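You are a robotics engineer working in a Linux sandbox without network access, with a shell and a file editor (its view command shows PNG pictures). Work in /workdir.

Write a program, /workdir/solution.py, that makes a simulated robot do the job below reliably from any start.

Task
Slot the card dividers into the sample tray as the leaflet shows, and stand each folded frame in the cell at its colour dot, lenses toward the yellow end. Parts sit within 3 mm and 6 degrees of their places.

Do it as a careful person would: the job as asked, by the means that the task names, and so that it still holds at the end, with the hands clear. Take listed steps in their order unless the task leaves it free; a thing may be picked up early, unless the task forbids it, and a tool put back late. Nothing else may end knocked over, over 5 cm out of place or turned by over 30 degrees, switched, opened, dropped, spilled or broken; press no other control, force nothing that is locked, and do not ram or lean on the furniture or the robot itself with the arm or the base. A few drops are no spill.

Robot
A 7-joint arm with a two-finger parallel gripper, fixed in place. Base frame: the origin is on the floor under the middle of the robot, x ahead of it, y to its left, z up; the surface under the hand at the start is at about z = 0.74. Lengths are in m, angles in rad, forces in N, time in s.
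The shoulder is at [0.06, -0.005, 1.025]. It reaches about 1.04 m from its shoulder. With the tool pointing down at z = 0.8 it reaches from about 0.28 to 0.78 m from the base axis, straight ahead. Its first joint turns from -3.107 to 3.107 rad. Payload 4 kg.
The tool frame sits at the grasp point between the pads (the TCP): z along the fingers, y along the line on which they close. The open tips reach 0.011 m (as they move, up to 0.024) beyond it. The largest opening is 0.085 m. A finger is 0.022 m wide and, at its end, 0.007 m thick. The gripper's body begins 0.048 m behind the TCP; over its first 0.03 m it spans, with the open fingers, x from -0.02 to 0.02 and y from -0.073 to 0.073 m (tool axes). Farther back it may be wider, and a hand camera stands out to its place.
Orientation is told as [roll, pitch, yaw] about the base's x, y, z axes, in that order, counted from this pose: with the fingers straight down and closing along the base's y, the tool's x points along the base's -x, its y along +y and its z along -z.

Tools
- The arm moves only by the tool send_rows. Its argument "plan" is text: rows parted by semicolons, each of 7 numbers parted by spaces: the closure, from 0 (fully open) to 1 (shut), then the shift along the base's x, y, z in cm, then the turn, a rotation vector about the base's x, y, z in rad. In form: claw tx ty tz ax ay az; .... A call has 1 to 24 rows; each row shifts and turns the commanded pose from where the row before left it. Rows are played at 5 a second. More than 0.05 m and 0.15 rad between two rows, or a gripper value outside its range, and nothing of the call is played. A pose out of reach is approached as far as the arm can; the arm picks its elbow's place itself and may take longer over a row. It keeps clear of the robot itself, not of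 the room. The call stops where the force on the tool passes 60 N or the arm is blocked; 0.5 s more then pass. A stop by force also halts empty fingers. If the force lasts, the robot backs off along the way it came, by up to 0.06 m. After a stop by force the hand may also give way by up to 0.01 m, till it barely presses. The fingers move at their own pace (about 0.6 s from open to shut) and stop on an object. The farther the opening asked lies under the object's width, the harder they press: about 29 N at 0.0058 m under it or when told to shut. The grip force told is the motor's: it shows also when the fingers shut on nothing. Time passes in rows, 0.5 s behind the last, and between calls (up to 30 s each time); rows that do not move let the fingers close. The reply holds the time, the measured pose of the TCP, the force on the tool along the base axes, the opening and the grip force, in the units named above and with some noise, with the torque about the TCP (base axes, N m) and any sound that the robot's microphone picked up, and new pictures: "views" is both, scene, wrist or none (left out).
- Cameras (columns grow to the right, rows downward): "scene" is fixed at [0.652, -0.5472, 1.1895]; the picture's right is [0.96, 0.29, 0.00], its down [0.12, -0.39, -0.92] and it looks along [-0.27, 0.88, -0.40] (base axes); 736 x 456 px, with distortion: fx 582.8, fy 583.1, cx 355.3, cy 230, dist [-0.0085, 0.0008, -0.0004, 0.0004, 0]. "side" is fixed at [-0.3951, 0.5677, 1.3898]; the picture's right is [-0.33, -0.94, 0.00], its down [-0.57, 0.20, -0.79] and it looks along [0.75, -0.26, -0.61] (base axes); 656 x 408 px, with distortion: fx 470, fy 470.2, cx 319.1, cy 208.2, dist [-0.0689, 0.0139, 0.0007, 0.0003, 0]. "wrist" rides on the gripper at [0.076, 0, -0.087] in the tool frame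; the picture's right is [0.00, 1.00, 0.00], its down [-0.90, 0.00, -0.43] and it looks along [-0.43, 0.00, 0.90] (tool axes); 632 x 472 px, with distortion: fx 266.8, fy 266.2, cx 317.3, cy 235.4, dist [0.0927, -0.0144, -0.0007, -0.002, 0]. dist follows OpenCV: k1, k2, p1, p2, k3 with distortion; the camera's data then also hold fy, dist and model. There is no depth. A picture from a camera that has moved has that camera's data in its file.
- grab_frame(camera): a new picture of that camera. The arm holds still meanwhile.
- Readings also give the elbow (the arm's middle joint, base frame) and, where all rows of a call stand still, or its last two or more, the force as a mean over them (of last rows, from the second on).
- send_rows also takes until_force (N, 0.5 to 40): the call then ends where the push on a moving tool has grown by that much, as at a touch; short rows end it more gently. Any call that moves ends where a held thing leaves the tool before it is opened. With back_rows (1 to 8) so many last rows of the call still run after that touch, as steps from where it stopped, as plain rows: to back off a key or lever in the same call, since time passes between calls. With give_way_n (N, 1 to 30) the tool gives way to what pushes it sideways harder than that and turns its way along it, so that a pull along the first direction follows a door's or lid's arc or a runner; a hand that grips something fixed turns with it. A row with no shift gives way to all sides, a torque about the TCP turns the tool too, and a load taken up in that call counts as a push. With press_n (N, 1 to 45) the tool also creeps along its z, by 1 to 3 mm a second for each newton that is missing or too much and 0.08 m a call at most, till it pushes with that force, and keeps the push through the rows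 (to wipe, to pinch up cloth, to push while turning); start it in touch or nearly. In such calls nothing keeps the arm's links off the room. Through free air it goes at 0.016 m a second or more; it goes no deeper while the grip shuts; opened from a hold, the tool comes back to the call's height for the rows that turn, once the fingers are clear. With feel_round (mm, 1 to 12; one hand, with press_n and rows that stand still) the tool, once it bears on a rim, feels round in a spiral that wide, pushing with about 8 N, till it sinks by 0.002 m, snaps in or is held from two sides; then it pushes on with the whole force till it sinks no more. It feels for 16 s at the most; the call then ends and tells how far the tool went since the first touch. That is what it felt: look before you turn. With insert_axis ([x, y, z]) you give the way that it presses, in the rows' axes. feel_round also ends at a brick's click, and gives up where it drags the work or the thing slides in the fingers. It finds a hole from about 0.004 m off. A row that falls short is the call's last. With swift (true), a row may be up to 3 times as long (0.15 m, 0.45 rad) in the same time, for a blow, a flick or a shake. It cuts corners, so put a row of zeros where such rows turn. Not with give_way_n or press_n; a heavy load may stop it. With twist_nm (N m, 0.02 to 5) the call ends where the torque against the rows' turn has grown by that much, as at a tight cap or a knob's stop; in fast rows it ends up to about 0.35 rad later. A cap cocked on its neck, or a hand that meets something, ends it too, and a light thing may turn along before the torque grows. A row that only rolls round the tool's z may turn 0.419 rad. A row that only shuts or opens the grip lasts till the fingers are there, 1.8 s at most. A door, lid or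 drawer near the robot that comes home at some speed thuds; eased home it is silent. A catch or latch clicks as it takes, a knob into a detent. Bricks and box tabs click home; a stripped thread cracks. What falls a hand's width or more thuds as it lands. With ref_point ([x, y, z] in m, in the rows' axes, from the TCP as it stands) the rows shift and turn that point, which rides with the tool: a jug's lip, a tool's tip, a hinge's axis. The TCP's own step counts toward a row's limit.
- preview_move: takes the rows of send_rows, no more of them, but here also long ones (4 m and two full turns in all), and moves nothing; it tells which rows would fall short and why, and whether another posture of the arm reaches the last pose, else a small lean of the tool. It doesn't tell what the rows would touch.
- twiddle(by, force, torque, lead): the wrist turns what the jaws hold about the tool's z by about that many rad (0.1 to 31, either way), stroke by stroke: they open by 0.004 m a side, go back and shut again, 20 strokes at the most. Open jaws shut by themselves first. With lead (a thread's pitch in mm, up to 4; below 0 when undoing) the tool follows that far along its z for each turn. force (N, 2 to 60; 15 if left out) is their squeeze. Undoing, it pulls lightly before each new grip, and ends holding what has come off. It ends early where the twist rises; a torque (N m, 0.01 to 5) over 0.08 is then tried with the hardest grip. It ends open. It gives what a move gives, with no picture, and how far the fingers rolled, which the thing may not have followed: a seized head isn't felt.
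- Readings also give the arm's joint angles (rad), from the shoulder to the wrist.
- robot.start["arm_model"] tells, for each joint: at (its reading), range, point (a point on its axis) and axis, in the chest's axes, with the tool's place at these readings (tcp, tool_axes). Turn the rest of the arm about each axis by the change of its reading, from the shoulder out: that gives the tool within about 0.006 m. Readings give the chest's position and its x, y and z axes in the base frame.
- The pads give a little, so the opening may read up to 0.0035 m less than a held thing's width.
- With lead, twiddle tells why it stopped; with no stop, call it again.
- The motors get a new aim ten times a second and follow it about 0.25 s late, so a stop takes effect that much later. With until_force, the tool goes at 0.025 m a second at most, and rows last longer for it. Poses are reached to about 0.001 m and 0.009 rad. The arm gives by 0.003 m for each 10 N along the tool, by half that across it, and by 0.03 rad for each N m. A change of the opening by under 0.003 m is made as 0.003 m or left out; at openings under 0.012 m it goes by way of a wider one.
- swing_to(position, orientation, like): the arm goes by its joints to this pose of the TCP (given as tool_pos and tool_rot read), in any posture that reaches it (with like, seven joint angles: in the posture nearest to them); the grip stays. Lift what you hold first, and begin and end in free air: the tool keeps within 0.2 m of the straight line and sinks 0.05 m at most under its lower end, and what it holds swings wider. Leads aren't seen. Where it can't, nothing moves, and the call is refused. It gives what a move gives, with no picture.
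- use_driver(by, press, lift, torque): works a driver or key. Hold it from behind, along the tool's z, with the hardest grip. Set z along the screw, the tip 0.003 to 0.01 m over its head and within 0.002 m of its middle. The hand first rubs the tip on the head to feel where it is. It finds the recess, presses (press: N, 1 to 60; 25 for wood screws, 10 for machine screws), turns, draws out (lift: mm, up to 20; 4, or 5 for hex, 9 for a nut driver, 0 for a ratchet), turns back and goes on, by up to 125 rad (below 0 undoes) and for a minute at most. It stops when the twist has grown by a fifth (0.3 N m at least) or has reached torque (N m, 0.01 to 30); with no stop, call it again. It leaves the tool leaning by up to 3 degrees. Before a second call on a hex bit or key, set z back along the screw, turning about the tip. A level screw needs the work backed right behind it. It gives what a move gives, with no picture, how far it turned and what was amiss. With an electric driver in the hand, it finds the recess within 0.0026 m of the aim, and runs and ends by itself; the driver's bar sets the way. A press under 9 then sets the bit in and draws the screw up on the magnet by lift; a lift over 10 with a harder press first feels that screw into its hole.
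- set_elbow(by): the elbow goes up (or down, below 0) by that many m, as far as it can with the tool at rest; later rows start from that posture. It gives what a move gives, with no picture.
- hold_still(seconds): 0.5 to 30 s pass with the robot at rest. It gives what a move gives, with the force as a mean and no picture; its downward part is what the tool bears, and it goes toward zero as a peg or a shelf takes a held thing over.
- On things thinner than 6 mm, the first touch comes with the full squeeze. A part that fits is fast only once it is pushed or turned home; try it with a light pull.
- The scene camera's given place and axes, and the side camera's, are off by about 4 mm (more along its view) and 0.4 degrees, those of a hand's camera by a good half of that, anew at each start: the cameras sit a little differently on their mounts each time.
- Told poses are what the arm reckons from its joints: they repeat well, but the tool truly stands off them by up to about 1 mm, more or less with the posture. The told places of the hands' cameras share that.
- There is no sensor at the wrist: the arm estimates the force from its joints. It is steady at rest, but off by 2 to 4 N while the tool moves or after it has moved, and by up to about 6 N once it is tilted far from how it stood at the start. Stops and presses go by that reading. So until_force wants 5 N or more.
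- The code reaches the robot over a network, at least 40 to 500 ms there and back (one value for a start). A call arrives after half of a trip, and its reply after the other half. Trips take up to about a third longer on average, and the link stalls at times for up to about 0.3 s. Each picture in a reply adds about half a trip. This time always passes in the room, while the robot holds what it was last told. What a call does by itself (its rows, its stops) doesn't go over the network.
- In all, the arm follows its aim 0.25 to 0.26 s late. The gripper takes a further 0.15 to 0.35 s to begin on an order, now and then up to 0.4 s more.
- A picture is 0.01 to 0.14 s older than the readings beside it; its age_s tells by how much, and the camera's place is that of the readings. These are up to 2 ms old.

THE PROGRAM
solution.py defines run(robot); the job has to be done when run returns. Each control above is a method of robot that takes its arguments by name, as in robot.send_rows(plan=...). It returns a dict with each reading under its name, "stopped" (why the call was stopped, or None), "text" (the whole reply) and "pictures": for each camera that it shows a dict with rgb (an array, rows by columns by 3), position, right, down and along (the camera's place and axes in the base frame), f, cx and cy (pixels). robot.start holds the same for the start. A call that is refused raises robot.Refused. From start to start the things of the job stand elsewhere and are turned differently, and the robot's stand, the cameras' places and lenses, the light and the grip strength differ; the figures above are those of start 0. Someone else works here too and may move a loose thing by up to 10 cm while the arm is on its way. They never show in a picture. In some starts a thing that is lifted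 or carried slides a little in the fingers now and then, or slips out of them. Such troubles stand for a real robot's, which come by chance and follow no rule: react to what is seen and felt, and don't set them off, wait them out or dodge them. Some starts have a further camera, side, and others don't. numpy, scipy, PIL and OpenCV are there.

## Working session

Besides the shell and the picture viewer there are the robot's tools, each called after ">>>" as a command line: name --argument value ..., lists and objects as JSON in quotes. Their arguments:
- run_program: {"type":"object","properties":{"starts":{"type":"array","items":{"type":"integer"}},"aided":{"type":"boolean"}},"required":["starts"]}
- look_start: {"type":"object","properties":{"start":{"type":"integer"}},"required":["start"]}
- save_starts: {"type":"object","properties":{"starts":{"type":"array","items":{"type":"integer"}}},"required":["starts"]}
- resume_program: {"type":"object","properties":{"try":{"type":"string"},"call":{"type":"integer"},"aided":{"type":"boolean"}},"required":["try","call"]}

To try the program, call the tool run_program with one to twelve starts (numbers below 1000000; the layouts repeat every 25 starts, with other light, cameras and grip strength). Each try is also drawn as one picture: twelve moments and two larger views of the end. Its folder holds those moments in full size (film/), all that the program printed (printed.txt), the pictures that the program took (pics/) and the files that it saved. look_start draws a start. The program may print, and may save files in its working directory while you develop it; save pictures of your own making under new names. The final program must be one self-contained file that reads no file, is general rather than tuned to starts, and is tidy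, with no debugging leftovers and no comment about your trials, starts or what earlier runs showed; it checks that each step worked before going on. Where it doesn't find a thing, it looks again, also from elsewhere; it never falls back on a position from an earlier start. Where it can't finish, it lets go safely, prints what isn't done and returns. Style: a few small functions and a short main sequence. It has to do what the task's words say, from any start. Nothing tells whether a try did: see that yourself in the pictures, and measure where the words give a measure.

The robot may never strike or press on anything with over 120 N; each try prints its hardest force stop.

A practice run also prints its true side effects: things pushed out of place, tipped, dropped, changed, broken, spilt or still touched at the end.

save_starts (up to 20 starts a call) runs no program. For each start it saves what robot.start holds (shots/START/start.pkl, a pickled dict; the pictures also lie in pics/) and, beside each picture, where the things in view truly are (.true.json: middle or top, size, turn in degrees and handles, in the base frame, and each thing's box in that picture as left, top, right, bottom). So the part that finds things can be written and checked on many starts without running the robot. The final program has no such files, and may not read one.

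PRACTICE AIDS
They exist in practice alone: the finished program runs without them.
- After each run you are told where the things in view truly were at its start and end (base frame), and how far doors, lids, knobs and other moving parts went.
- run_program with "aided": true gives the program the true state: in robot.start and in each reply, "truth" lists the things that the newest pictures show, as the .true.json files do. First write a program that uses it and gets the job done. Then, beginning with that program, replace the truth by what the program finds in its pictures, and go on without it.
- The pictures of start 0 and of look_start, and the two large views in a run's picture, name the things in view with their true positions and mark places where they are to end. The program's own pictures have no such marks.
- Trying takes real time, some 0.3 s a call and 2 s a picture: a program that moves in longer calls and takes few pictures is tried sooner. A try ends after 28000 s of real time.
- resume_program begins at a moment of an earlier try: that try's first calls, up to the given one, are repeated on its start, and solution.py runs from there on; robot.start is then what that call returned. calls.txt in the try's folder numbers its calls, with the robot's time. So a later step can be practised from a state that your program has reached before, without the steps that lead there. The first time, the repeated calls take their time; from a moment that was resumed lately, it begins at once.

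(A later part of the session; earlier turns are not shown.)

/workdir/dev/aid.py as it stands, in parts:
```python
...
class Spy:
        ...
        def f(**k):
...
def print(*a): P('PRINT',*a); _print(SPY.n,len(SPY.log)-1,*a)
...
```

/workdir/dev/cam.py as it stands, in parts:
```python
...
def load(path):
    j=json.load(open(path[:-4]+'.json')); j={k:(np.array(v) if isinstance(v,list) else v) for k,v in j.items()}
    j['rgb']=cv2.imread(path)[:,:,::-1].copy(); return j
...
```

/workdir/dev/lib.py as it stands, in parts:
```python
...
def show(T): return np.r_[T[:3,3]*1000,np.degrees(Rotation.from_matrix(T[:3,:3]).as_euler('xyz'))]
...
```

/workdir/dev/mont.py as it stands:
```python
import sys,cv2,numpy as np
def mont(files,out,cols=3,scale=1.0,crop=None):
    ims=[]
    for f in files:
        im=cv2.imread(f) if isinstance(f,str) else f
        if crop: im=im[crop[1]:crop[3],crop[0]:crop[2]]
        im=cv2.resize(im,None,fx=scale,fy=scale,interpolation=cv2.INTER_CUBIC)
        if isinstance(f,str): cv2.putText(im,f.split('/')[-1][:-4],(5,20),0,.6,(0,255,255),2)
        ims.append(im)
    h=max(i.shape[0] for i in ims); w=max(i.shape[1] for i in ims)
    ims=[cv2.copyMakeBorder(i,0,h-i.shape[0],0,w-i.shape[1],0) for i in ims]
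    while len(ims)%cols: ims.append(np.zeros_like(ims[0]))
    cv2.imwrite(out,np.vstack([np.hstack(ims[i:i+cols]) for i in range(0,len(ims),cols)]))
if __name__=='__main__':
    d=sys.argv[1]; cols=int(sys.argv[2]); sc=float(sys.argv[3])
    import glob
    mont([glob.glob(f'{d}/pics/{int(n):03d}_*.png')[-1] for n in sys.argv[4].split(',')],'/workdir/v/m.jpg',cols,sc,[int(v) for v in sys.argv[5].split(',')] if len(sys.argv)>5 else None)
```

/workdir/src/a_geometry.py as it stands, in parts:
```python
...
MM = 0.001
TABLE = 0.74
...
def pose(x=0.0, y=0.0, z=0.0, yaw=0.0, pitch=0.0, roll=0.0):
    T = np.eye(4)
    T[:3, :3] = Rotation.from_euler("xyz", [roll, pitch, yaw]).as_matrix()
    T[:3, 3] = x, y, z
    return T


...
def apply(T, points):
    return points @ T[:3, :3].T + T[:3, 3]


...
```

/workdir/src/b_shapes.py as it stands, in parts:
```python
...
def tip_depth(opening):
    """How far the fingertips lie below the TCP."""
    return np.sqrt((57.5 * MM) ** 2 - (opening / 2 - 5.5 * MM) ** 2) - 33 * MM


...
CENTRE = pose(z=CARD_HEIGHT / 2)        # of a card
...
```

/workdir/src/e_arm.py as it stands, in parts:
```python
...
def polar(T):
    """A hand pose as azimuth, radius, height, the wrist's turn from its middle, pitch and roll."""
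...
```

>>> run_program --starts '[5,8,13,19]' --aided true

```text
start 5: the program ran to its end; ended at 598 s after 275 calls; force stops 0; side effects: none; picture: runs/031_start5/film.png
truly, at the start (base frame, m): sample tray middle [0.377, 0.348, 0.75], turned -43.0 degrees; long card divider middle [0.283, 0.193, 0.758], turned -42.0 degrees; long card divider middle [0.309, 0.221, 0.758], turned -42.0 degrees; short card divider middle [0.167, 0.656, 0.758], turned 12.0 degrees; short card divider middle [0.175, 0.62, 0.758], turned 12.0 degrees; short card divider middle [0.183, 0.585, 0.758], turned 12.0 degrees; short card divider middle [0.19, 0.55, 0.758], turned 12.0 degrees; short card divider middle [0.198, 0.515, 0.758], turned 12.0 degrees; sample frame middle [0.713, 0.354, 0.761], turned 44.0 degrees; sample frame middle [0.469, 0.089, 0.761], turned -130.0 degrees; sample frame middle [0.765, 0.052, 0.761], turned -126.0 degrees; sample frame middle [0.65, 0.138, 0.761], turned 120.0 degrees; sample frame middle [0.563, 0.218, 0.761], turned 47.0 degrees; sample frame middle [0.527, 0.036, 0.761], turned -121.0 degrees; left temple middle [0.542, 0.03, 0.766], turned to 8.0 degrees (shut 8.0, open 90.0); right temple middle [0.53, 0.03, 0.766], turned to 0.0 degrees (shut 0.0, open 90.0)
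truly, at the end (base frame, m): sample tray middle [0.388, 0.339, 0.75], turned -43.0 degrees; long card divider middle [0.445, 0.396, 0.758], turned -43.0 degrees; long card divider middle [0.344, 0.286, 0.758], turned -43.0 degrees; short card divider middle [0.322, 0.408, 0.758], turned 47.0 degrees; short card divider middle [0.197, 0.655, 0.754], turned 24.0 degrees; short card divider middle [0.183, 0.585, 0.758], turned 12.0 degrees; short card divider middle [0.191, 0.55, 0.758], turned 12.0 degrees; short card divider middle [0.198, 0.515, 0.758], turned 12.0 degrees; sample frame middle [0.713, 0.354, 0.761], turned 44.0 degrees; sample frame middle [0.469, 0.089, 0.761], turned -130.0 degrees; sample frame middle [0.765, 0.052, 0.761], turned -126.0 degrees; sample frame middle [0.65, 0.138, 0.761], turned 120.0 degrees; sample frame middle [0.563, 0.218, 0.761], turned 47.0 degrees; sample frame middle [0.527, 0.036, 0.761], turned -121.0 degrees; long divider holder middle [0.295, 0.206, 0.746], turned -42.0 degrees; left temple middle [0.55, 0.226, 0.766], turned to 8.0 degrees (shut 8.0, open 90.0)
truly, parts that move: left temple turns from 8 (shut) to 90 (open) degrees: 8 at the start, 8 to 8 on the way, 8 at the end; right temple turns from 0 (shut) to 90 (open) degrees: 0 at the start, 0 to 0 on the way, 0 at the end
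40 14 TROUBLE insert DROP long divider 1
49 18 FOUND 0.97 676 [  14 -177   28    0    0 -179]  [-0.21 -0.43 -0.71] yaw 0.4 tilt 0/0
49 18 TAKE x 0 roll 0 open 13 cost -1.20[ 0.78  0.3   0.79 -1.52  0.    0.  ]
78 23 HOME long divider 1 True
87 25 TROUBLE insert DROP long divider 2
96 29 FOUND 0.97 647 [   9 -142   29    0    0 -179]  [ 0.56  0.93 -2.32] yaw 0.3 tilt 0/0
96 29 TAKE x 0 roll 0 open 13 cost -1.20[ 0.8   0.34  0.8  -1.54  0.   -0.01]
130 34 HOME long divider 2 True
140 36 TROUBLE insert DROP short divider 1
149 40 FOUND 0.96 404 [-177  -41    3  -90    0  -92]  [-0.07  1.85  0.02] yaw -0.3 tilt 90/90
149 40 SHIFT ('STAND', 40, True, [-208, -42, 23], [-199, -42, 23])
162 43 FOUND 0.98 490 [-162  -41   14 -180    0  -90]  [0.02 0.27 0.2 ] yaw -0.3 tilt 180/180
162 43 TAKE x 82 roll 0 open 13 cost -0.71[ 1.22  0.38  0.78 -0.39 -0.    0.  ]
173 44 TURN_OVER 
183 47 FOUND 0.80 435 [-94   0  34 -89   0 -85]  [0.41 1.27 0.06] yaw -0.4 tilt 89/90
183 47 TAKE x 0 roll 35 open 40 cost 0.02[ 0.96  0.48  0.79 -0.05  0.   -0.95]
212 52 HOME short divider 1 True
222 54 TROUBLE lift it slipped out of the fingers
232 58 FOUND 0.87 609 [-365   65   15   89    0 -125]  [-0.23 -1.05  0.42] yaw -0.2 tilt 89/90
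232 58 SHIFT ('ALONG', 12, True, [-423, -16, 37], [-402, 12, 37])
244 61 FOUND 0.89 606 [-344   89   15   90    0 -125]  [ 0.14 -1.41 -0.12] yaw 0.3 tilt 90/90
244 61 TAKE x -82 roll 50 open 51 cost 1.43[ 1.24  0.69  0.78 -1.02 -0.   -0.69]
253 62 TROUBLE recover/take/grip the fingers missed it
263 66 FOUND 0.96 675 [-352   93   15   90    0 -118]  [-0.38 -1.26 -0.13] yaw 0.1 tilt 90/90
263 66 TAKE x -82 roll 40 open 44 cost 1.48[ 1.25  0.7   0.78 -0.92 -0.   -0.87]
271 67 TROUBLE recover/take/grip the fingers missed it
275 68 UNDONE short divider 2 the fingers missed it
TILTED short card divider [0.197, 0.655, 0.754] 24.0 90 [0.753, 0.755]
again ['long divider 1', 'long divider 2', 'short divider 1', 'short divider 2', 'short divider 2'] dots True pics 69 calls 275 time 597.0

start 8: the program ran to its end; ended at 292 s after 122 calls; force stops 0; side effects: none; picture: runs/031_start8/film.png
truly, at the start (base frame, m): sample tray middle [0.534, 0.312, 0.75], turned -44.0 degrees; long card divider middle [0.38, 0.175, 0.758], turned -41.0 degrees; long card divider middle [0.404, 0.204, 0.758], turned -41.0 degrees; short card divider middle [0.287, 0.585, 0.758], turned 38.0 degrees; short card divider middle [0.309, 0.557, 0.758], turned 38.0 degrees; short card divider middle [0.331, 0.528, 0.758], turned 38.0 degrees; short card divider middle [0.353, 0.5, 0.758], turned 38.0 degrees; short card divider middle [0.375, 0.472, 0.758], turned 38.0 degrees; sample frame middle [0.83, 0.153, 0.761], turned -145.0 degrees; sample frame middle [0.589, 0.085, 0.761], turned 48.0 degrees; sample frame middle [0.88, 0.06, 0.761], turned -12.0 degrees; sample frame middle [0.778, -0.12, 0.761], turned 38.0 degrees; sample frame middle [0.713, 0.18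, 0.761], turned -111.0 degrees; sample frame middle [0.705, -0.001, 0.761], turned -179.0 degrees; steel test ball middle [0.269, 0.37, 0.752], turned -51.0 degrees; odds tin middle [0.269, 0.37, 0.749], turned -51.0 degrees
truly, at the end (base frame, m): sample tray middle [0.535, 0.312, 0.75], turned -44.0 degrees; long card divider middle [0.594, 0.367, 0.758], turned -44.0 degrees; long card divider middle [0.372, 0.215, 0.754], turned -41.0 degrees; short card divider middle [0.287, 0.585, 0.758], turned 38.0 degrees; short card divider middle [0.309, 0.557, 0.758], turned 38.0 degrees; short card divider middle [0.331, 0.528, 0.758], turned 38.0 degrees; short card divider middle [0.353, 0.5, 0.758], turned 38.0 degrees; short card divider middle [0.375, 0.472, 0.758], turned 38.0 degrees; sample frame middle [0.83, 0.153, 0.761], turned -145.0 degrees; sample frame middle [0.589, 0.085, 0.761], turned 48.0 degrees; sample frame middle [0.88, 0.06, 0.761], turned -12.0 degrees; sample frame middle [0.778, -0.12, 0.761], turned 38.0 degrees; sample frame middle [0.713, 0.18, 0.761], turned -111.0 degrees; sample frame middle [0.705, -0.001, 0.761], turned -179.0 degrees; long divider holder middle [0.391, 0.189, 0.746], turned -41.0 degrees; left temple middle [0.576, 0.092, 0.766], turned to 8.0 degrees (shut 8.0, open 90.0)
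truly, parts that move: left temple turns from 8 (shut) to 90 (open) degrees: 8 at the start, 8 to 8 on the way, 8 at the end; right temple turns from 0 (shut) to 90 (open) degrees: 0 at the start, 0 to 0 on the way, 0 at the end
38 14 TROUBLE insert DROP long divider 1
47 18 FOUND 0.86 659 [ -18 -215   28    0   -1 -175]  [ 0.31  0.42 -0.84] yaw -0.1 tilt 1/0
47 18 TAKE x 0 roll 0 open 13 cost -1.20[ 0.49  0.36  0.79 -1.17 -0.02  0.  ]
75 23 HOME long divider 1 True
84 25 TROUBLE insert DROP long divider 2
93 29 FOUND 0.89 831 [ -20 -188   14  -90    0 -177]  [-0.63  0.21 -0.46] yaw 0.2 tilt 90/90
93 29 SHIFT ('ALONG', 12, True, [143, -179, 37], [108, -181, 37])
105 32 FOUND 0.91 875 [ -52 -190   15   91    0    3]  [-0.2  -0.58 -0.12] yaw 0.6 tilt 91/90
105 32 TAKE x -145 roll -35 open 40 cost 1.31[1.   0.35 0.78 1.42 0.01 0.97]
107 32 TROUBLE recover/take/travel the arm did not get there
116 36 FOUND 0.92 976 [ -52 -190   14   90    0    3]  [-0.19 -0.49 -0.24] yaw 0.6 tilt 90/90
116 36 TAKE x -145 roll -35 open 40 cost 1.31[1.   0.35 0.78 1.42 0.01 0.96]
119 36 TROUBLE recover/take/travel the arm did not get there
122 37 UNDONE long divider 2 the arm did not get there
TILTED long card divider [0.372, 0.215, 0.754] -41.0 90 [0.753, 0.755]
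again ['long divider 1', 'long divider 2', 'long divider 2'] dots True pics 38 calls 122 time 292.0

start 13: the program ran to its end; ended at 938 s after 472 calls; force stops 0; side effects: none; picture: runs/031_start13/film.png
truly, at the start (base frame, m): sample tray middle [0.416, 0.476, 0.75], turned -35.0 degrees; long card divider middle [0.215, 0.333, 0.758], turned -52.0 degrees; long card divider middle [0.245, 0.356, 0.758], turned -52.0 degrees; short card divider middle [0.117, 0.771, 0.758], turned 41.0 degrees; short card divider middle [0.141, 0.744, 0.758], turned 41.0 degrees; short card divider middle [0.165, 0.717, 0.758], turned 41.0 degrees; short card divider middle [0.189, 0.69, 0.758], turned 41.0 degrees; short card divider middle [0.212, 0.663, 0.758], turned 41.0 degrees; sample frame middle [0.693, 0.249, 0.761], turned 107.0 degrees; sample frame middle [0.444, 0.182, 0.761], turned -138.0 degrees; sample frame middle [0.757, 0.15, 0.761], turned -116.0 degrees; sample frame middle [0.562, 0.096, 0.761], turned -169.0 degrees; sample frame middle [0.594, 0.313, 0.761], turned 25.0 degrees; sample frame middle [0.472, 0.149, 0.761], turned -127.0 degrees; right temple middle [0.445, 0.175, 0.766], turned to 0.0 degrees (shut 0.0, open 90.0); left temple middle [0.456, 0.172, 0.766], turned to 8.0 degrees (shut 8.0, open 90.0)
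truly, at the end (base frame, m): sample tray middle [0.416, 0.476, 0.75], turned -35.0 degrees; long card divider middle [0.381, 0.418, 0.758], turned 145.0 degrees; long card divider middle [0.465, 0.54, 0.758], turned 145.0 degrees; short card divider middle [0.504, 0.422, 0.758], turned 55.0 degrees; short card divider middle [0.464, 0.451, 0.758], turned 55.0 degrees; short card divider middle [0.423, 0.479, 0.758], turned 55.0 degrees; short card divider middle [0.382, 0.508, 0.758], turned 55.0 degrees; short card divider middle [0.342, 0.536, 0.758], turned 55.0 degrees; sample frame middle [0.693, 0.249, 0.761], turned 107.0 degrees; sample frame middle [0.444, 0.182, 0.761], turned -138.0 degrees; sample frame middle [0.757, 0.15, 0.761], turned -116.0 degrees; sample frame middle [0.562, 0.096, 0.761], turned -169.0 degrees; sample frame middle [0.594, 0.313, 0.761], turned 25.0 degrees; sample frame middle [0.472, 0.149, 0.761], turned -127.0 degrees; left temple middle [0.585, 0.325, 0.766], turned to 8.0 degrees (shut 8.0, open 90.0); right temple middle [0.596, 0.319, 0.766], turned to 0.0 degrees (shut 0.0, open 90.0)
truly, parts that move: right temple turns from 0 (shut) to 90 (open) degrees: 0 at the start, 0 to 0 on the way, 0 at the end; left temple turns from 8 (shut) to 90 (open) degrees: 8 at the start, 8 to 8 on the way, 8 at the end
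-0.31 -0.92] yaw 0.4 tilt 8/5
98 28 TAKE x 0 roll 0 open 13 cost -1.20[ 1.14  0.36  0.79  1.09 -0.    0.14]
118 30 TROUBLE insert DROP long divider 2
127 34 FOUND 0.96 1096 [ -67 -238   26    0    0 -120]  [0.09 0.13 0.93] yaw -0.0 tilt 0/0
127 34 TAKE x 0 roll 0 open 13 cost -1.20[ 1.08  0.37  0.79 -0.64 -0.   -0.01]
156 39 HOME long divider 2 True
167 41 TROUBLE insert DROP short divider 1
176 45 FOUND 0.89 449 [-196  -43   14    1    0  -99]  [ 0.46 -0.88 -0.48] yaw 0.2 tilt 1/1
176 45 TAKE x 0 roll 0 open 13 cost -1.20[ 1.26  0.58  0.78 -0.46  0.    0.01]
184 46 TROUBLE recover/lift it slipped out of the fingers
193 50 FOUND 1.00 701 [-195  -42   13   -1    0  -99]  [ 0.66 -0.86  0.59] yaw -0.2 tilt 1/1
193 50 TAKE x 0 roll 0 open 13 cost -1.20[ 1.26  0.59  0.78 -0.45  0.   -0.02]
225 55 HOME short divider 1 True
234 57 TROUBLE insert DROP short divider 2
243 61 FOUND 0.84 395 [-266  -68   15    2    0 -104]  [-0.04 -0.36 -0.58] yaw 0.3 tilt 2/1
243 61 TAKE x 0 roll 0 open 13 cost -1.20[ 1.39  0.59  0.78 -0.66  0.01  0.04]
277 66 HOME short divider 2 True
288 68 TROUBLE insert DROP short divider 3
297 72 FOUND 0.86 576 [-327   38   14  -92    0 -103]  [ 0.81  0.13 -0.93] yaw 0.2 tilt 92/90
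297 72 SHIFT ('ALONG', 0, True, [-302, 131, 39], [-310, 97, 39])
311 75 FOUND 0.89 621 [-334    9   14   92    0   76]  [-0.31 -0.08 -0.53] yaw -0.2 tilt 92/90
311 75 TAKE x 82 roll 45 open 48 cost 1.66[ 1.5   0.62  0.78 -0.78  0.   -0.81]
348 80 HOME short divider 3 True
358 82 TROUBLE insert DROP short divider 4
367 86 FOUND 0.99 605 [-225  -65    2  -91    0 -102]  [0.53 0.54 0.07] yaw -0.5 tilt 91/90
367 86 SHIFT ('ALONG', 0, True, [-245, -163, 24], [-238, -129, 24])
380 89 FOUND 0.99 780 [-219  -36    1   90    0   78]  [ 0.05  0.09 -0.36] yaw 0.4 tilt 90/90
380 89 SHIFT ('STAND', 40, True, [-188, -42, 23], [-239, -30, 23])
395 92 FOUND 0.84 394 [-290  -23   15  -14    0   73]  [-0.41  0.32 -0.48] yaw -0.4 tilt 14/13
395 92 TAKE x 59 roll 0 open 13 cost -0.85[ 1.46  0.6   0.78 -0.79  0.01  0.25]
423 97 HOME short divider 4 True
434 99 TROUBLE insert DROP short divider 5
443 103 FOUND 0.72 423 [ 87 -31  24  87 -13 -90]  [0.11 0.09 0.7 ] yaw 0.5 tilt 87/90
443 103 TAKE x 82 roll -35 open 40 cost 0.51[ 0.77  0.5   0.8   0.2  -0.22  0.9 ]
472 108 HOME short divider 5 True
again ['long divider 1', 'long divider 2', 'short divider 1', 'short divider 1', 'short divider 2', 'short divider 3', 'short divider 4', 'short divider 5'] dots True pics 109 calls 472 time 937.1

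start 19: the program ran to its end; ended at 345 s after 149 calls; force stops 0; side effects: none; picture: runs/031_start19/film.png
truly, at the start (base frame, m): sample tray middle [0.587, 0.464, 0.75], turned -54.0 degrees; long card divider middle [0.433, 0.307, 0.758], turned -38.0 degrees; long card divider middle [0.457, 0.337, 0.758], turned -38.0 degrees; short card divider middle [0.255, 0.672, 0.758], turned 43.0 degrees; short card divider middle [0.28, 0.646, 0.758], turned 43.0 degrees; short card divider middle [0.304, 0.62, 0.758], turned 43.0 degrees; short card divider middle [0.329, 0.593, 0.758], turned 43.0 degrees; short card divider middle [0.354, 0.567, 0.758], turned 43.0 degrees; sample frame middle [0.744, 0.315, 0.761], turned -122.0 degrees; sample frame middle [0.629, 0.189, 0.761], turned 46.0 degrees; sample frame middle [0.892, 0.14, 0.761], turned -24.0 degrees; sample frame middle [0.746, -0.006, 0.761], turned -35.0 degrees; sample frame middle [0.779, 0.247, 0.761], turned 36.0 degrees; sample frame middle [0.68, 0.128, 0.761], turned 67.0 degrees; left temple middle [0.616, 0.197, 0.766], turned to 8.0 degrees (shut 8.0, open 90.0); long divider holder middle [0.445, 0.322, 0.746], turned -38.0 degrees
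truly, at the end (base frame, m): sample tray middle [0.587, 0.464, 0.75], turned -54.0 degrees; long card divider middle [0.654, 0.509, 0.758], turned 126.0 degrees; long card divider middle [0.582, 0.483, 0.754], turned -63.0 degrees; short card divider middle [0.255, 0.672, 0.758], turned 43.0 degrees; short card divider middle [0.28, 0.646, 0.758], turned 43.0 degrees; short card divider middle [0.304, 0.62, 0.758], turned 43.0 degrees; short card divider middle [0.329, 0.593, 0.758], turned 43.0 degrees; short card divider middle [0.354, 0.567, 0.758], turned 43.0 degrees; sample frame middle [0.744, 0.315, 0.761], turned -122.0 degrees; sample frame middle [0.629, 0.189, 0.761], turned 46.0 degrees; sample frame middle [0.892, 0.14, 0.761], turned -24.0 degrees; sample frame middle [0.746, -0.006, 0.761], turned -35.0 degrees; sample frame middle [0.779, 0.247, 0.761], turned 36.0 degrees; sample frame middle [0.68, 0.128, 0.761], turned 67.0 degrees; long divider holder middle [0.445, 0.322, 0.746], turned -39.0 degrees; left temple middle [0.616, 0.197, 0.766], turned to 8.0 degrees (shut 8.0, open 90.0)
truly, parts that move: left temple turns from 8 (shut) to 90 (open) degrees: 8 at the start, 8 to 8 on the way, 8 at the end; right temple turns from 0 (shut) to 90 (open) degrees: 0 at the start, 0 to 0 on the way, 0 at the end
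39 14 TROUBLE insert DROP long divider 1
48 18 FOUND 0.96 627 [ -23 -229   23  -93    0 -171]  [-5.39  8.62  3.98] yaw 0.2 tilt 93/90
48 18 TAKE x -124 roll -40 open 44 cost 0.62[1.06 0.49 0.78 1.29 0.   0.93]
77 23 HOME long divider 1 True
88 28 FOUND 0.98 647 [  24 -185   19    6    0 -165]  [ 0.51 -0.35 -1.23] yaw -0.2 tilt 6/7
88 28 TAKE x 0 roll 0 open 13 cost -1.20[ 0.7   0.52  0.79 -1.38  0.    0.11]
111 30 TROUBLE insert DROP long divider 2
120 34 FOUND 0.73 534 [-22 -22  15  89  -3 180]  [-0.26 -0.78 -0.25] yaw 0.1 tilt 89/90
120 34 TAKE x -104 roll -45 open 48 cost 1.12[0.9  0.7  0.78 1.3  0.06 0.81]
129 35 TROUBLE recover/take/grip the fingers missed it
138 39 FOUND 0.73 571 [-22 -11  15  87  -4 176]  [-0.1  -0.79  0.06] yaw -0.5 tilt 87/90
138 39 TAKE x -104 roll -50 open 51 cost 1.30[0.89 0.72 0.78 1.23 0.06 0.75]
146 40 TROUBLE recover/take/grip the fingers missed it
149 41 UNDONE long divider 2 the fingers missed it
TILTED long card divider [0.582, 0.483, 0.754] -63.0 91 [0.744, 0.764]
again ['long divider 1', 'long divider 2', 'long divider 2'] dots True pics 42 calls 149 time 344.3
```

```bash
cd /workdir/dev; cat sf.py; grep -n -E "^(12[0-9]|13[0-9]|14[0-6]) " ../runs/031_start19/log.txt | cut -c1-220; echo; grep -n -E "^(24[4-9]|25[0-3]|26[3-9]|27[01]) " ../runs/031_start5/log.txt | cut -c1-220; echo; grep -E "^(10[5-7]) " ../runs/031_start8/log.txt | cut -c1-600
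```

```text
from lib import *
# sf.py RUN n1,n2 [scale] [names] [crop]: draws the best fits in the pictures
SH={'tray':TRAY,'lcard':LONG_CARD,'scard':SHORT_CARD,'lhold':LONG_HOLDER,'shold':SHORT_HOLDER,**FRAMES}
SEATS=[(LONG_CARD,pose(0,y,FLOOR,np.pi)) for y in (RAIL,-RAIL)]+[(SHORT_CARD,pose((n-2)*PITCH,0,FLOOR,np.pi/2)) for n in range(5)]
def view_of(L,n):
    e=L['log'][n]; return View(e['pic'],L['mount'],e['width'])
if __name__=='__main__':
    L=load_log(glob.glob(f'/workdir/runs/{sys.argv[1]}*')[0]); sc=float(sys.argv[3]) if len(sys.argv)>3 else 1.5; ims=[]
    for n in map(int,sys.argv[2].split(',')):
        v=view_of(L,n); top={}
        for nm,T0,T,share,ends,count in L['log'][n].get('fits',[]):
            if nm in SH and share>top.get(nm,(0,))[0]: top[nm]=(share,T)
        want=sys.argv[4].split(',') if len(sys.argv)>4 and sys.argv[4]!='-' else [k for k in top if k!='tray' or len(top)==1]
        im=draw(v,[(SH[k],T,[(c,T@p) for c,p in SEATS] if k=='tray' else ()) for k,(s,T) in top.items() if k in want],sc)
        if len(sys.argv)>5: a,b,c,d=[int(int(x)*sc) for x in sys.argv[5].split(',')]; im=im[b:d,a:c].copy()
        cv2.putText(im,str(n),(5,20),0,.6,(0,255,255),2); ims.append(im)
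    mont(ims,'/workdir/v/m.jpg',min(2,len(ims)))
85:120 34 recover/find tray 0.95 0.88 971 d [ 0.38  0.31  0.07 -0.02  0.15 -0.05] true 0.3 0.4 -0.1 yaw 0.1 tilt 0
86:120 34 recover/find tray 0.95 0.88 971 d [ 0.39  0.31  0.07 -0.02  0.15 -0.05] true 0.3 0.4 -0.1 yaw 0.1 tilt 0
87:120 34 recover/find lhold 1.00 1.00 449 d [-0.54 -0.04  0.78  0.05 -0.05 -0.01] true 0.8 -0.0 -0.8 yaw -0.1 tilt 0
88:120 34 recover/find lhold 1.00 1.00 449 d [-0.54 -0.04  0.77  0.05 -0.05 -0.01] true 0.8 -0.0 -0.8 yaw -0.1 tilt 0
89:120 34 recover/find shold 0.99 1.00 142 d [-0.52  0.68  0.26 -0.   -0.04  0.06] 
90:120 34 recover/find shold 0.99 1.00 142 d [-0.52  0.68  0.26 -0.   -0.04  0.06] 
91:120 34 recover/find lcard 0.73 1.00 534 d [-0.72 13.09 13.5  88.79 -3.47 -0.09] true [-0.26 -0.78 -0.25] yaw 0.1 tilt 89/90
92:120 34 PRINT FOUND 0.73 534 [-22 -22  15  89  -3 180]  [-0.26 -0.78 -0.25] yaw 0.1 tilt 89/90
93:120 34 PRINT TAKE x -104 roll -45 open 48 cost 1.12[0.9  0.7  0.78 1.3  0.06 0.81]
94:123 35 recover/take lcard 0.63 0.77 605 d [ 0.63 -1.88 -0.14 -0.4  -0.02  0.38] true [-0.36  1.    0.4 ] yaw 0.2 tilt 91/90
95:126 35 recover/take/touch/feel z 44.4 F [0.9, -0.6, -0.8] w 48.0 None 
96:127 35 recover/take/touch z 42.0 F [0.7, -1.5, -1.4] w 48.0 None 
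97:128 35 recover/take/grip/open_to z 41.9 F [0.6, -1.7, -1.1] w 0.0 None 
98:129 35 recover/take/grip/open_to z 41.9 F [0.5, -1.8, -1.0] w 48.3 None 
99:129 35 PRINT TROUBLE recover/take/grip the fingers missed it
100:132 36 is_home/is_home/visit tray 0.93 0.84 538 d [-0.41 -0.05  0.57 -0.06 -0.03  0.06] true 0.7 0.4 -0.6 yaw 0.0 tilt 0
101:132 36 is_home/is_home/visit tray 0.93 0.84 538 d [-0.41 -0.05  0.57 -0.06 -0.03  0.06] true 0.7 0.4 -0.6 yaw 0.0 tilt 0
102:132 36 is_home/is_home lcard 0.49 1.00 149 d [-1.96  0.6  -8.63 -0.1   0.44  0.18] true [ 23.67 -65.42   4.69] yaw -5.2 tilt 0/90
103:132 36 is_home/is_home lcard 0.29 0.20 134 d [-0.4   1.54 -3.99 -3.19  2.48 -0.05] true [ 22.36 -66.49 -11.35] yaw -4.9 tilt 3/90
104:132 36 is_home/is_home lcard 0.19 0.60 80 d [ 0.07  2.09 -1.21  1.57 -0.7   0.03] true [ 21.85 -66.66  -7.61] yaw -5.0 tilt 3/90
105:132 36 is_home/is_home lcard 0.43 0.20 159 d [-0.01  0.96  7.75 11.45  0.42  0.19] true [ 21.94 -66.94 -13.29] yaw -5.2 tilt 11/90
106:132 36 HOME long divider 2 False
107:132 36 MOVE long divider 2
108:138 39 recover/find tray 0.95 0.89 1208 d [ 0.22  0.14  0.21 -0.    0.09 -0.05] true 0.5 0.3 -0.2 yaw 0.1 tilt 0
109:138 39 recover/find tray 0.95 0.89 1208 d [ 0.22  0.14  0.21 -0.    0.09 -0.05] true 0.5 0.3 -0.2 yaw 0.1 tilt 0
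110:138 39 recover/find lhold 1.00 1.00 470 d [ 0.03 -0.11  0.7   0.05 -0.03  0.01] true 0.8 0.1 -0.7 yaw -0.1 tilt 0
111:138 39 recover/find lhold 1.00 1.00 470 d [ 0.03 -0.11  0.7   0.05 -0.03  0.01] true 0.8 0.1 -0.7 yaw -0.1 tilt 0
112:138 39 recover/find shold 1.00 1.00 219 d [-0.23  0.22  0.41 -0.02 -0.03 -0.05] 
113:138 39 recover/find shold 1.00 1.00 219 d [-0.23  0.22  0.41 -0.02 -0.03 -0.05] 
114:138 39 recover/find lcard 0.73 0.97 571 d [ 1.36  2.88 13.1  87.16 -3.6  -4.36] true [-0.1  -0.79  0.06] yaw -0.5 tilt 87/90
115:138 39 PRINT FOUND 0.73 571 [-22 -11  15  87  -4 176]  [-0.1  -0.79  0.06] yaw -0.5 tilt 87/90
116:138 39 PRINT TAKE x -104 roll -50 open 51 cost 1.30[0.89 0.72 0.78 1.23 0.06 0.75]
117:141 40 recover/take lcard 0.58 0.95 585 d [-0.11 -0.51 -0.01 -1.06  0.02  0.09] true [ 0.21 -0.54 -0.06] yaw -0.5 tilt 92/90
118:143 40 recover/take/touch/feel z 47.6 F [2.2, -2.6, 0.4] w 51.5 None 
119:144 40 recover/take/touch z 44.9 F [3.1, -0.4, -2.4] w 51.5 None 
120:145 40 recover/take/grip/open_to z 45.0 F [3.1, -0.4, -2.4] w 0.0 None 
121:146 40 recover/take/grip/open_to z 45.1 F [3.1, -0.4, -2.5] w 51.5 None 
122:146 40 PRINT TROUBLE recover/take/grip the fingers missed it

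198:244 61 recover/find tray 0.82 0.68 405 d [-2.69  0.62  0.58 -0.05 -0.05 -0.23] true -0.5 1.2 -0.6 yaw -0.3 tilt 0
199:244 61 recover/find tray 0.82 0.68 405 d [-2.69  0.62  0.58 -0.05 -0.05 -0.23] true -0.5 1.2 -0.6 yaw -0.3 tilt 0
200:244 61 recover/find lhold 1.00 1.00 33 d [-2.26  1.22 -0.    0.    0.   -0.03] 
201:244 61 recover/find lhold 1.00 1.00 33 d [-2.26  1.23 -0.    0.    0.   -0.03] 
202:244 61 recover/find shold 0.95 0.90 395 d [ 0.02  0.08  0.86  0.04  0.07 -0.01] true 0.0 0.1 -0.9 yaw -0.2 tilt 0
203:244 61 recover/find shold 0.95 0.90 395 d [ 0.02  0.08  0.86  0.04  0.07 -0.01] true 0.0 0.1 -0.9 yaw -0.2 tilt 0
204:244 61 recover/find scard 0.89 1.00 606 d [-2.05 14.13 14.47 90.28 -0.08  0.49] true [ 0.14 -1.41 -0.12] yaw 0.3 tilt 90/90
205:244 61 PRINT FOUND 0.89 606 [-344   89   15   90    0 -125]  [ 0.14 -1.41 -0.12] yaw 0.3 tilt 90/90
206:244 61 PRINT TAKE x -82 roll 50 open 51 cost 1.43[ 1.24  0.69  0.78 -1.02 -0.   -0.69]
207:248 62 recover/take scard 0.88 0.94 819 d [ 0.06  0.7   0.09 -1.46  0.04  0.27] true [0.08 0.35 0.05] yaw 0.3 tilt 91/90
208:250 62 recover/take/touch/feel z 41.3 F [-2.0, -2.4, -1.8] w 50.8 None 
209:251 62 recover/take/touch z 37.7 F [-1.0, -1.7, -2.4] w 50.8 None 
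210:252 62 recover/take/grip/open_to z 38.2 F [-1.0, -1.7, -2.4] w 0.0 None 
211:253 62 recover/take/grip/open_to z 38.2 F [-1.1, -1.9, -2.2] w 51.2 None 
212:253 62 PRINT TROUBLE recover/take/grip the fingers missed it
221:263 66 recover/find tray 0.84 0.69 401 d [ 0.47 -0.4   0.49 -0.07 -0.04 -0.07] true -0.2 1.5 -0.5 yaw -0.2 tilt 0
222:263 66 recover/find tray 0.84 0.68 400 d [ 0.47 -0.4   0.49 -0.07 -0.04 -0.07] true -0.2 1.5 -0.5 yaw -0.2 tilt 0
223:263 66 recover/find lhold 1.00 1.00 90 d [-1.66  1.14  0.23  0.01 -0.03  0.04] 
224:263 66 recover/find lhold 1.00 1.00 90 d [-1.66  1.14  0.23  0.01 -0.03  0.04] 
225:263 66 recover/find shold 0.95 0.89 430 d [-0.32  0.19  0.89 -0.02  0.04 -0.01] true 0.3 -0.1 -0.9 yaw -0.2 tilt 0
226:263 66 recover/find shold 0.95 0.89 430 d [-0.31  0.19  0.89 -0.02  0.04 -0.01] true 0.3 -0.1 -0.9 yaw -0.2 tilt 0
227:263 66 recover/find scard 0.96 0.99 675 d [-0.04  4.52 14.29 90.12 -0.04  6.23] true [-0.38 -1.26 -0.13] yaw 0.1 tilt 90/90
228:263 66 PRINT FOUND 0.96 675 [-352   93   15   90    0 -118]  [-0.38 -1.26 -0.13] yaw 0.1 tilt 90/90
229:263 66 PRINT TAKE x -82 roll 40 open 44 cost 1.48[ 1.25  0.7   0.78 -0.92 -0.   -0.87]
230:266 67 recover/take scard 0.95 0.86 923 d [ 0.28  0.98  0.01 -1.5   0.03  0.02] true [-0.66 -0.08  0.12] yaw 0.1 tilt 91/90
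231:268 67 recover/take/touch/feel z 41.7 F [-2.2, -1.6, -1.3] w 44.4 None 
232:269 67 recover/take/touch z 39.3 F [-1.7, -3.0, -1.2] w 44.4 None 
233:270 67 recover/take/grip/open_to z 39.4 F [-1.7, -2.9, -1.2] w 0.0 None 
234:271 67 recover/take/grip/open_to z 39.3 F [-1.6, -3.0, -1.2] w 44.4 None 
235:271 67 PRINT TROUBLE recover/take/grip the fingers missed it

105 32 recover/find tray 0.83 0.94 615 d [ 0.17 -0.03 -0.04 -0.04 -0.03  0.01] true 0.2 0.8 0.0 yaw 0.3 tilt 0
105 32 recover/find tray 0.83 0.94 615 d [ 0.17 -0.03 -0.04 -0.04 -0.03  0.01] true 0.2 0.8 0.0 yaw 0.3 tilt 0
105 32 recover/find lhold 0.97 0.73 482 d [ 0.18 -0.03  0.23  0.01 -0.04 -0.03] true -0.2 -0.2 -0.2 yaw 0.1 tilt 0
105 32 recover/find lhold 0.97 0.73 482 d [ 0.19 -0.03  0.23  0.01 -0.04 -0.03] true -0.2 -0.2 -0.2 yaw 0.1 tilt 0
105 32 recover/find shold 0.99 0.98 81 d [-0.88  0.37  0.06 -0.    0.   -0.19] 
105 32 recover/find shold 0.99 0.98 81 d [-0.88  0.35  0.06 -0.01  0.   -0.17] 
105 32 recover/find lcard 0.91 0.98 875 d [-2.38 14.39 13.74 90.66  0.33 -0.36] true [-0.2  -0.58 -0.12] yaw 0.6 tilt 91/90
105 32 PRINT FOUND 0.91 875 [ -52 -190   15   91    0    3]  [-0.2  -0.58 -0.12] yaw 0.6 tilt 91/90
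105 32 PRINT TAKE x -145 roll -35 open 40 cost 1.31[1.   0.35 0.78 1.42 0.01 0.97]
107 32 recover/take/travel SHORT time_s: 249.6 tool_pos: [0.2336, 0.2764, 0.888] tool_rot: [0.433, 0.012, -0.731] contact_force: [1.7, -0.4, 1.4] torque: [-0.09, 0.58, 0.24] grip_width: 0.0406 grasp_force: 0.1 joint angles: [1.346, 0.103, 0.274, 2.529, 0.604, 0.108, 0.74] elbow: [0.0761, 0.0431, 1.443] out of reach, approached as far as the arm can: row 13 (row [1.346, 0.103, 0.274, 2.529, 0.604, 0.108, 0.74]
107 32 PRINT TROUBLE recover/take/travel the arm did not get there
```

```bash
cd /workdir/dev; cat > t_pin.py <<'EOF'
from lib import *
for run in sorted(sum([glob.glob(f'/workdir/runs/{r}*') for r in sys.argv[1:]],[])):
    L=pickle.load(open(run+'/log.pkl','rb'))
    for i,(n,tag,m) in enumerate(L['moves']):
        if 'recover/take/grip' in tag and 'touch' in L['moves'][i-1][1]:
            e=[e for e in L['log'] if e['call']<n][-1]; fits=[f for f in e['fits'] if 'card' in f[0]]; nm,T0,T,sh,_,_=fits[-1]
            m0=L['moves'][i-1][2]; r,p,y=m0['tool_rot']; H=pose(*m0['tool_pos'],y,p,r); K=inv(H)@T
            if abs(show(K)[3])<8: continue
            C=T@CENTRE; t=min([t for t in e['truth'] if 'card' in t['name']],key=lambda t:norm(t['centre']-C[:3,3])); err=inv(H)[:3,:3]@(t['centre']-C[:3,3])
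            x=(inv(K))[0,3]; top=apply(K,np.array([x,0,.028])); foot=apply(K,np.array([x,0,0.])); w=m0['grip_width']; tp=tip_depth(w)
            print(run[-11:],n,nm,'x%4.0f'%(x/MM),'w %.0f->%.1f'%(w/MM,m['grip_width']/MM),'rel',show(K)[3:].round(),'top y %.1f depth %.1f foot y %.1f'%(top[1]/MM,(top[2]+tp)/MM,foot[1]/MM),'err',err/MM,'card z %.1f roll %.0f'%((apply(H,top)[2]-TABLE)/MM,np.degrees(np.arccos(T[2,2]))),'r %.2f'%polar(H)[1],'F',m0['contact_force'])
EOF
python3 t_pin.py 022 024 025 030 031
```

```text
/030_start2 260 scard x  87 w 40->2.4 rel [ 35. -14.   0.] top y -16.6 depth 9.0 foot y -0.6 err [0.07 0.74 0.47] card z 38.1 roll 90 r 0.54 F [1.4, -0.8, 2.7]
/030_start2 279 scard x   1 w 48->2.9 rel [45. -0.  0.] top y -19.0 depth 11.9 foot y 0.8 err [1.04 0.38 0.35] card z 32.2 roll 91 r 0.64 F [0.3, -0.2, 1.2]
/030_start2 298 scard x  -0 w 50->3.2 rel [50.  0.  0.] top y -21.4 depth 12.0 foot y 0.1 err [ 0.23 -0.06 -0.31] card z 32.9 roll 91 r 0.64 F [0.0, 2.6, -0.1]
/030_start3 221 scard x   0 w 44->2.6 rel [-40.   0.  -0.] top y 17.8 depth 10.7 foot y -0.2 err [ 0.39  0.13 -0.11] card z 24.1 roll 90 r 0.56 F [0.5, -1.5, 0.3]
031_start13 320 scard x  81 w 48->3.2 rel [-45.   0.   0.] top y 20.8 depth 3.7 foot y 1.1 err [ 0.33 -1.11  0.36] card z 11.7 roll 92 r 0.62 F [-1.1, 0.9, 1.6]
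031_start13 451 scard x  82 w 40->2.7 rel [35.  0.  0.] top y -15.8 depth 12.5 foot y 0.3 err [ 0.12 -0.53  0.37] card z 42.4 roll 90 r 0.50 F [-2.2, -0.1, -0.3]
031_start19 55 lcard x-124 w 44->2.6 rel [40.  0. -0.] top y -17.3 depth 11.9 foot y 0.7 err [ 3.8  -7.31 -2.34] card z 21.1 roll 92 r 0.49 F [0.7, -0.6, -3.0]
031_start19 128 lcard x-103 w 48->0.0 rel [45. -0.  0.] top y -19.5 depth 7.5 foot y 0.3 err [-0.36  0.42  0.99] card z 18.4 roll 91 r 0.70 F [0.7, -1.5, -1.4]
031_start19 145 lcard x-103 w 51->0.0 rel [50. -0.  0.] top y -22.1 depth 7.7 foot y -0.7 err [ 0.21 -0.3  -0.46] card z 20.4 roll 92 r 0.72 F [3.1, -0.4, -2.4]
/031_start5 191 scard x  -1 w 40->2.4 rel [-35.  -0.   0.] top y 15.6 depth 11.8 foot y -0.6 err [ 0.38 -0.27  0.03] card z 32.4 roll 91 r 0.48 F [-0.9, -1.6, 1.0]
/031_start5 252 scard x -82 w 51->0.0 rel [-50.  -0.   0.] top y 20.8 depth 8.1 foot y -0.6 err [ 0.08  0.26 -0.24] card z 14.3 roll 91 r 0.69 F [-1.0, -1.7, -2.4]
/031_start5 270 scard x -82 w 44->0.0 rel [-40.  -0.   0.] top y 17.8 depth 3.0 foot y -0.3 err [-0.66  0.01  0.14] card z 13.6 roll 91 r 0.69 F [-1.7, -3.0, -1.2]
```

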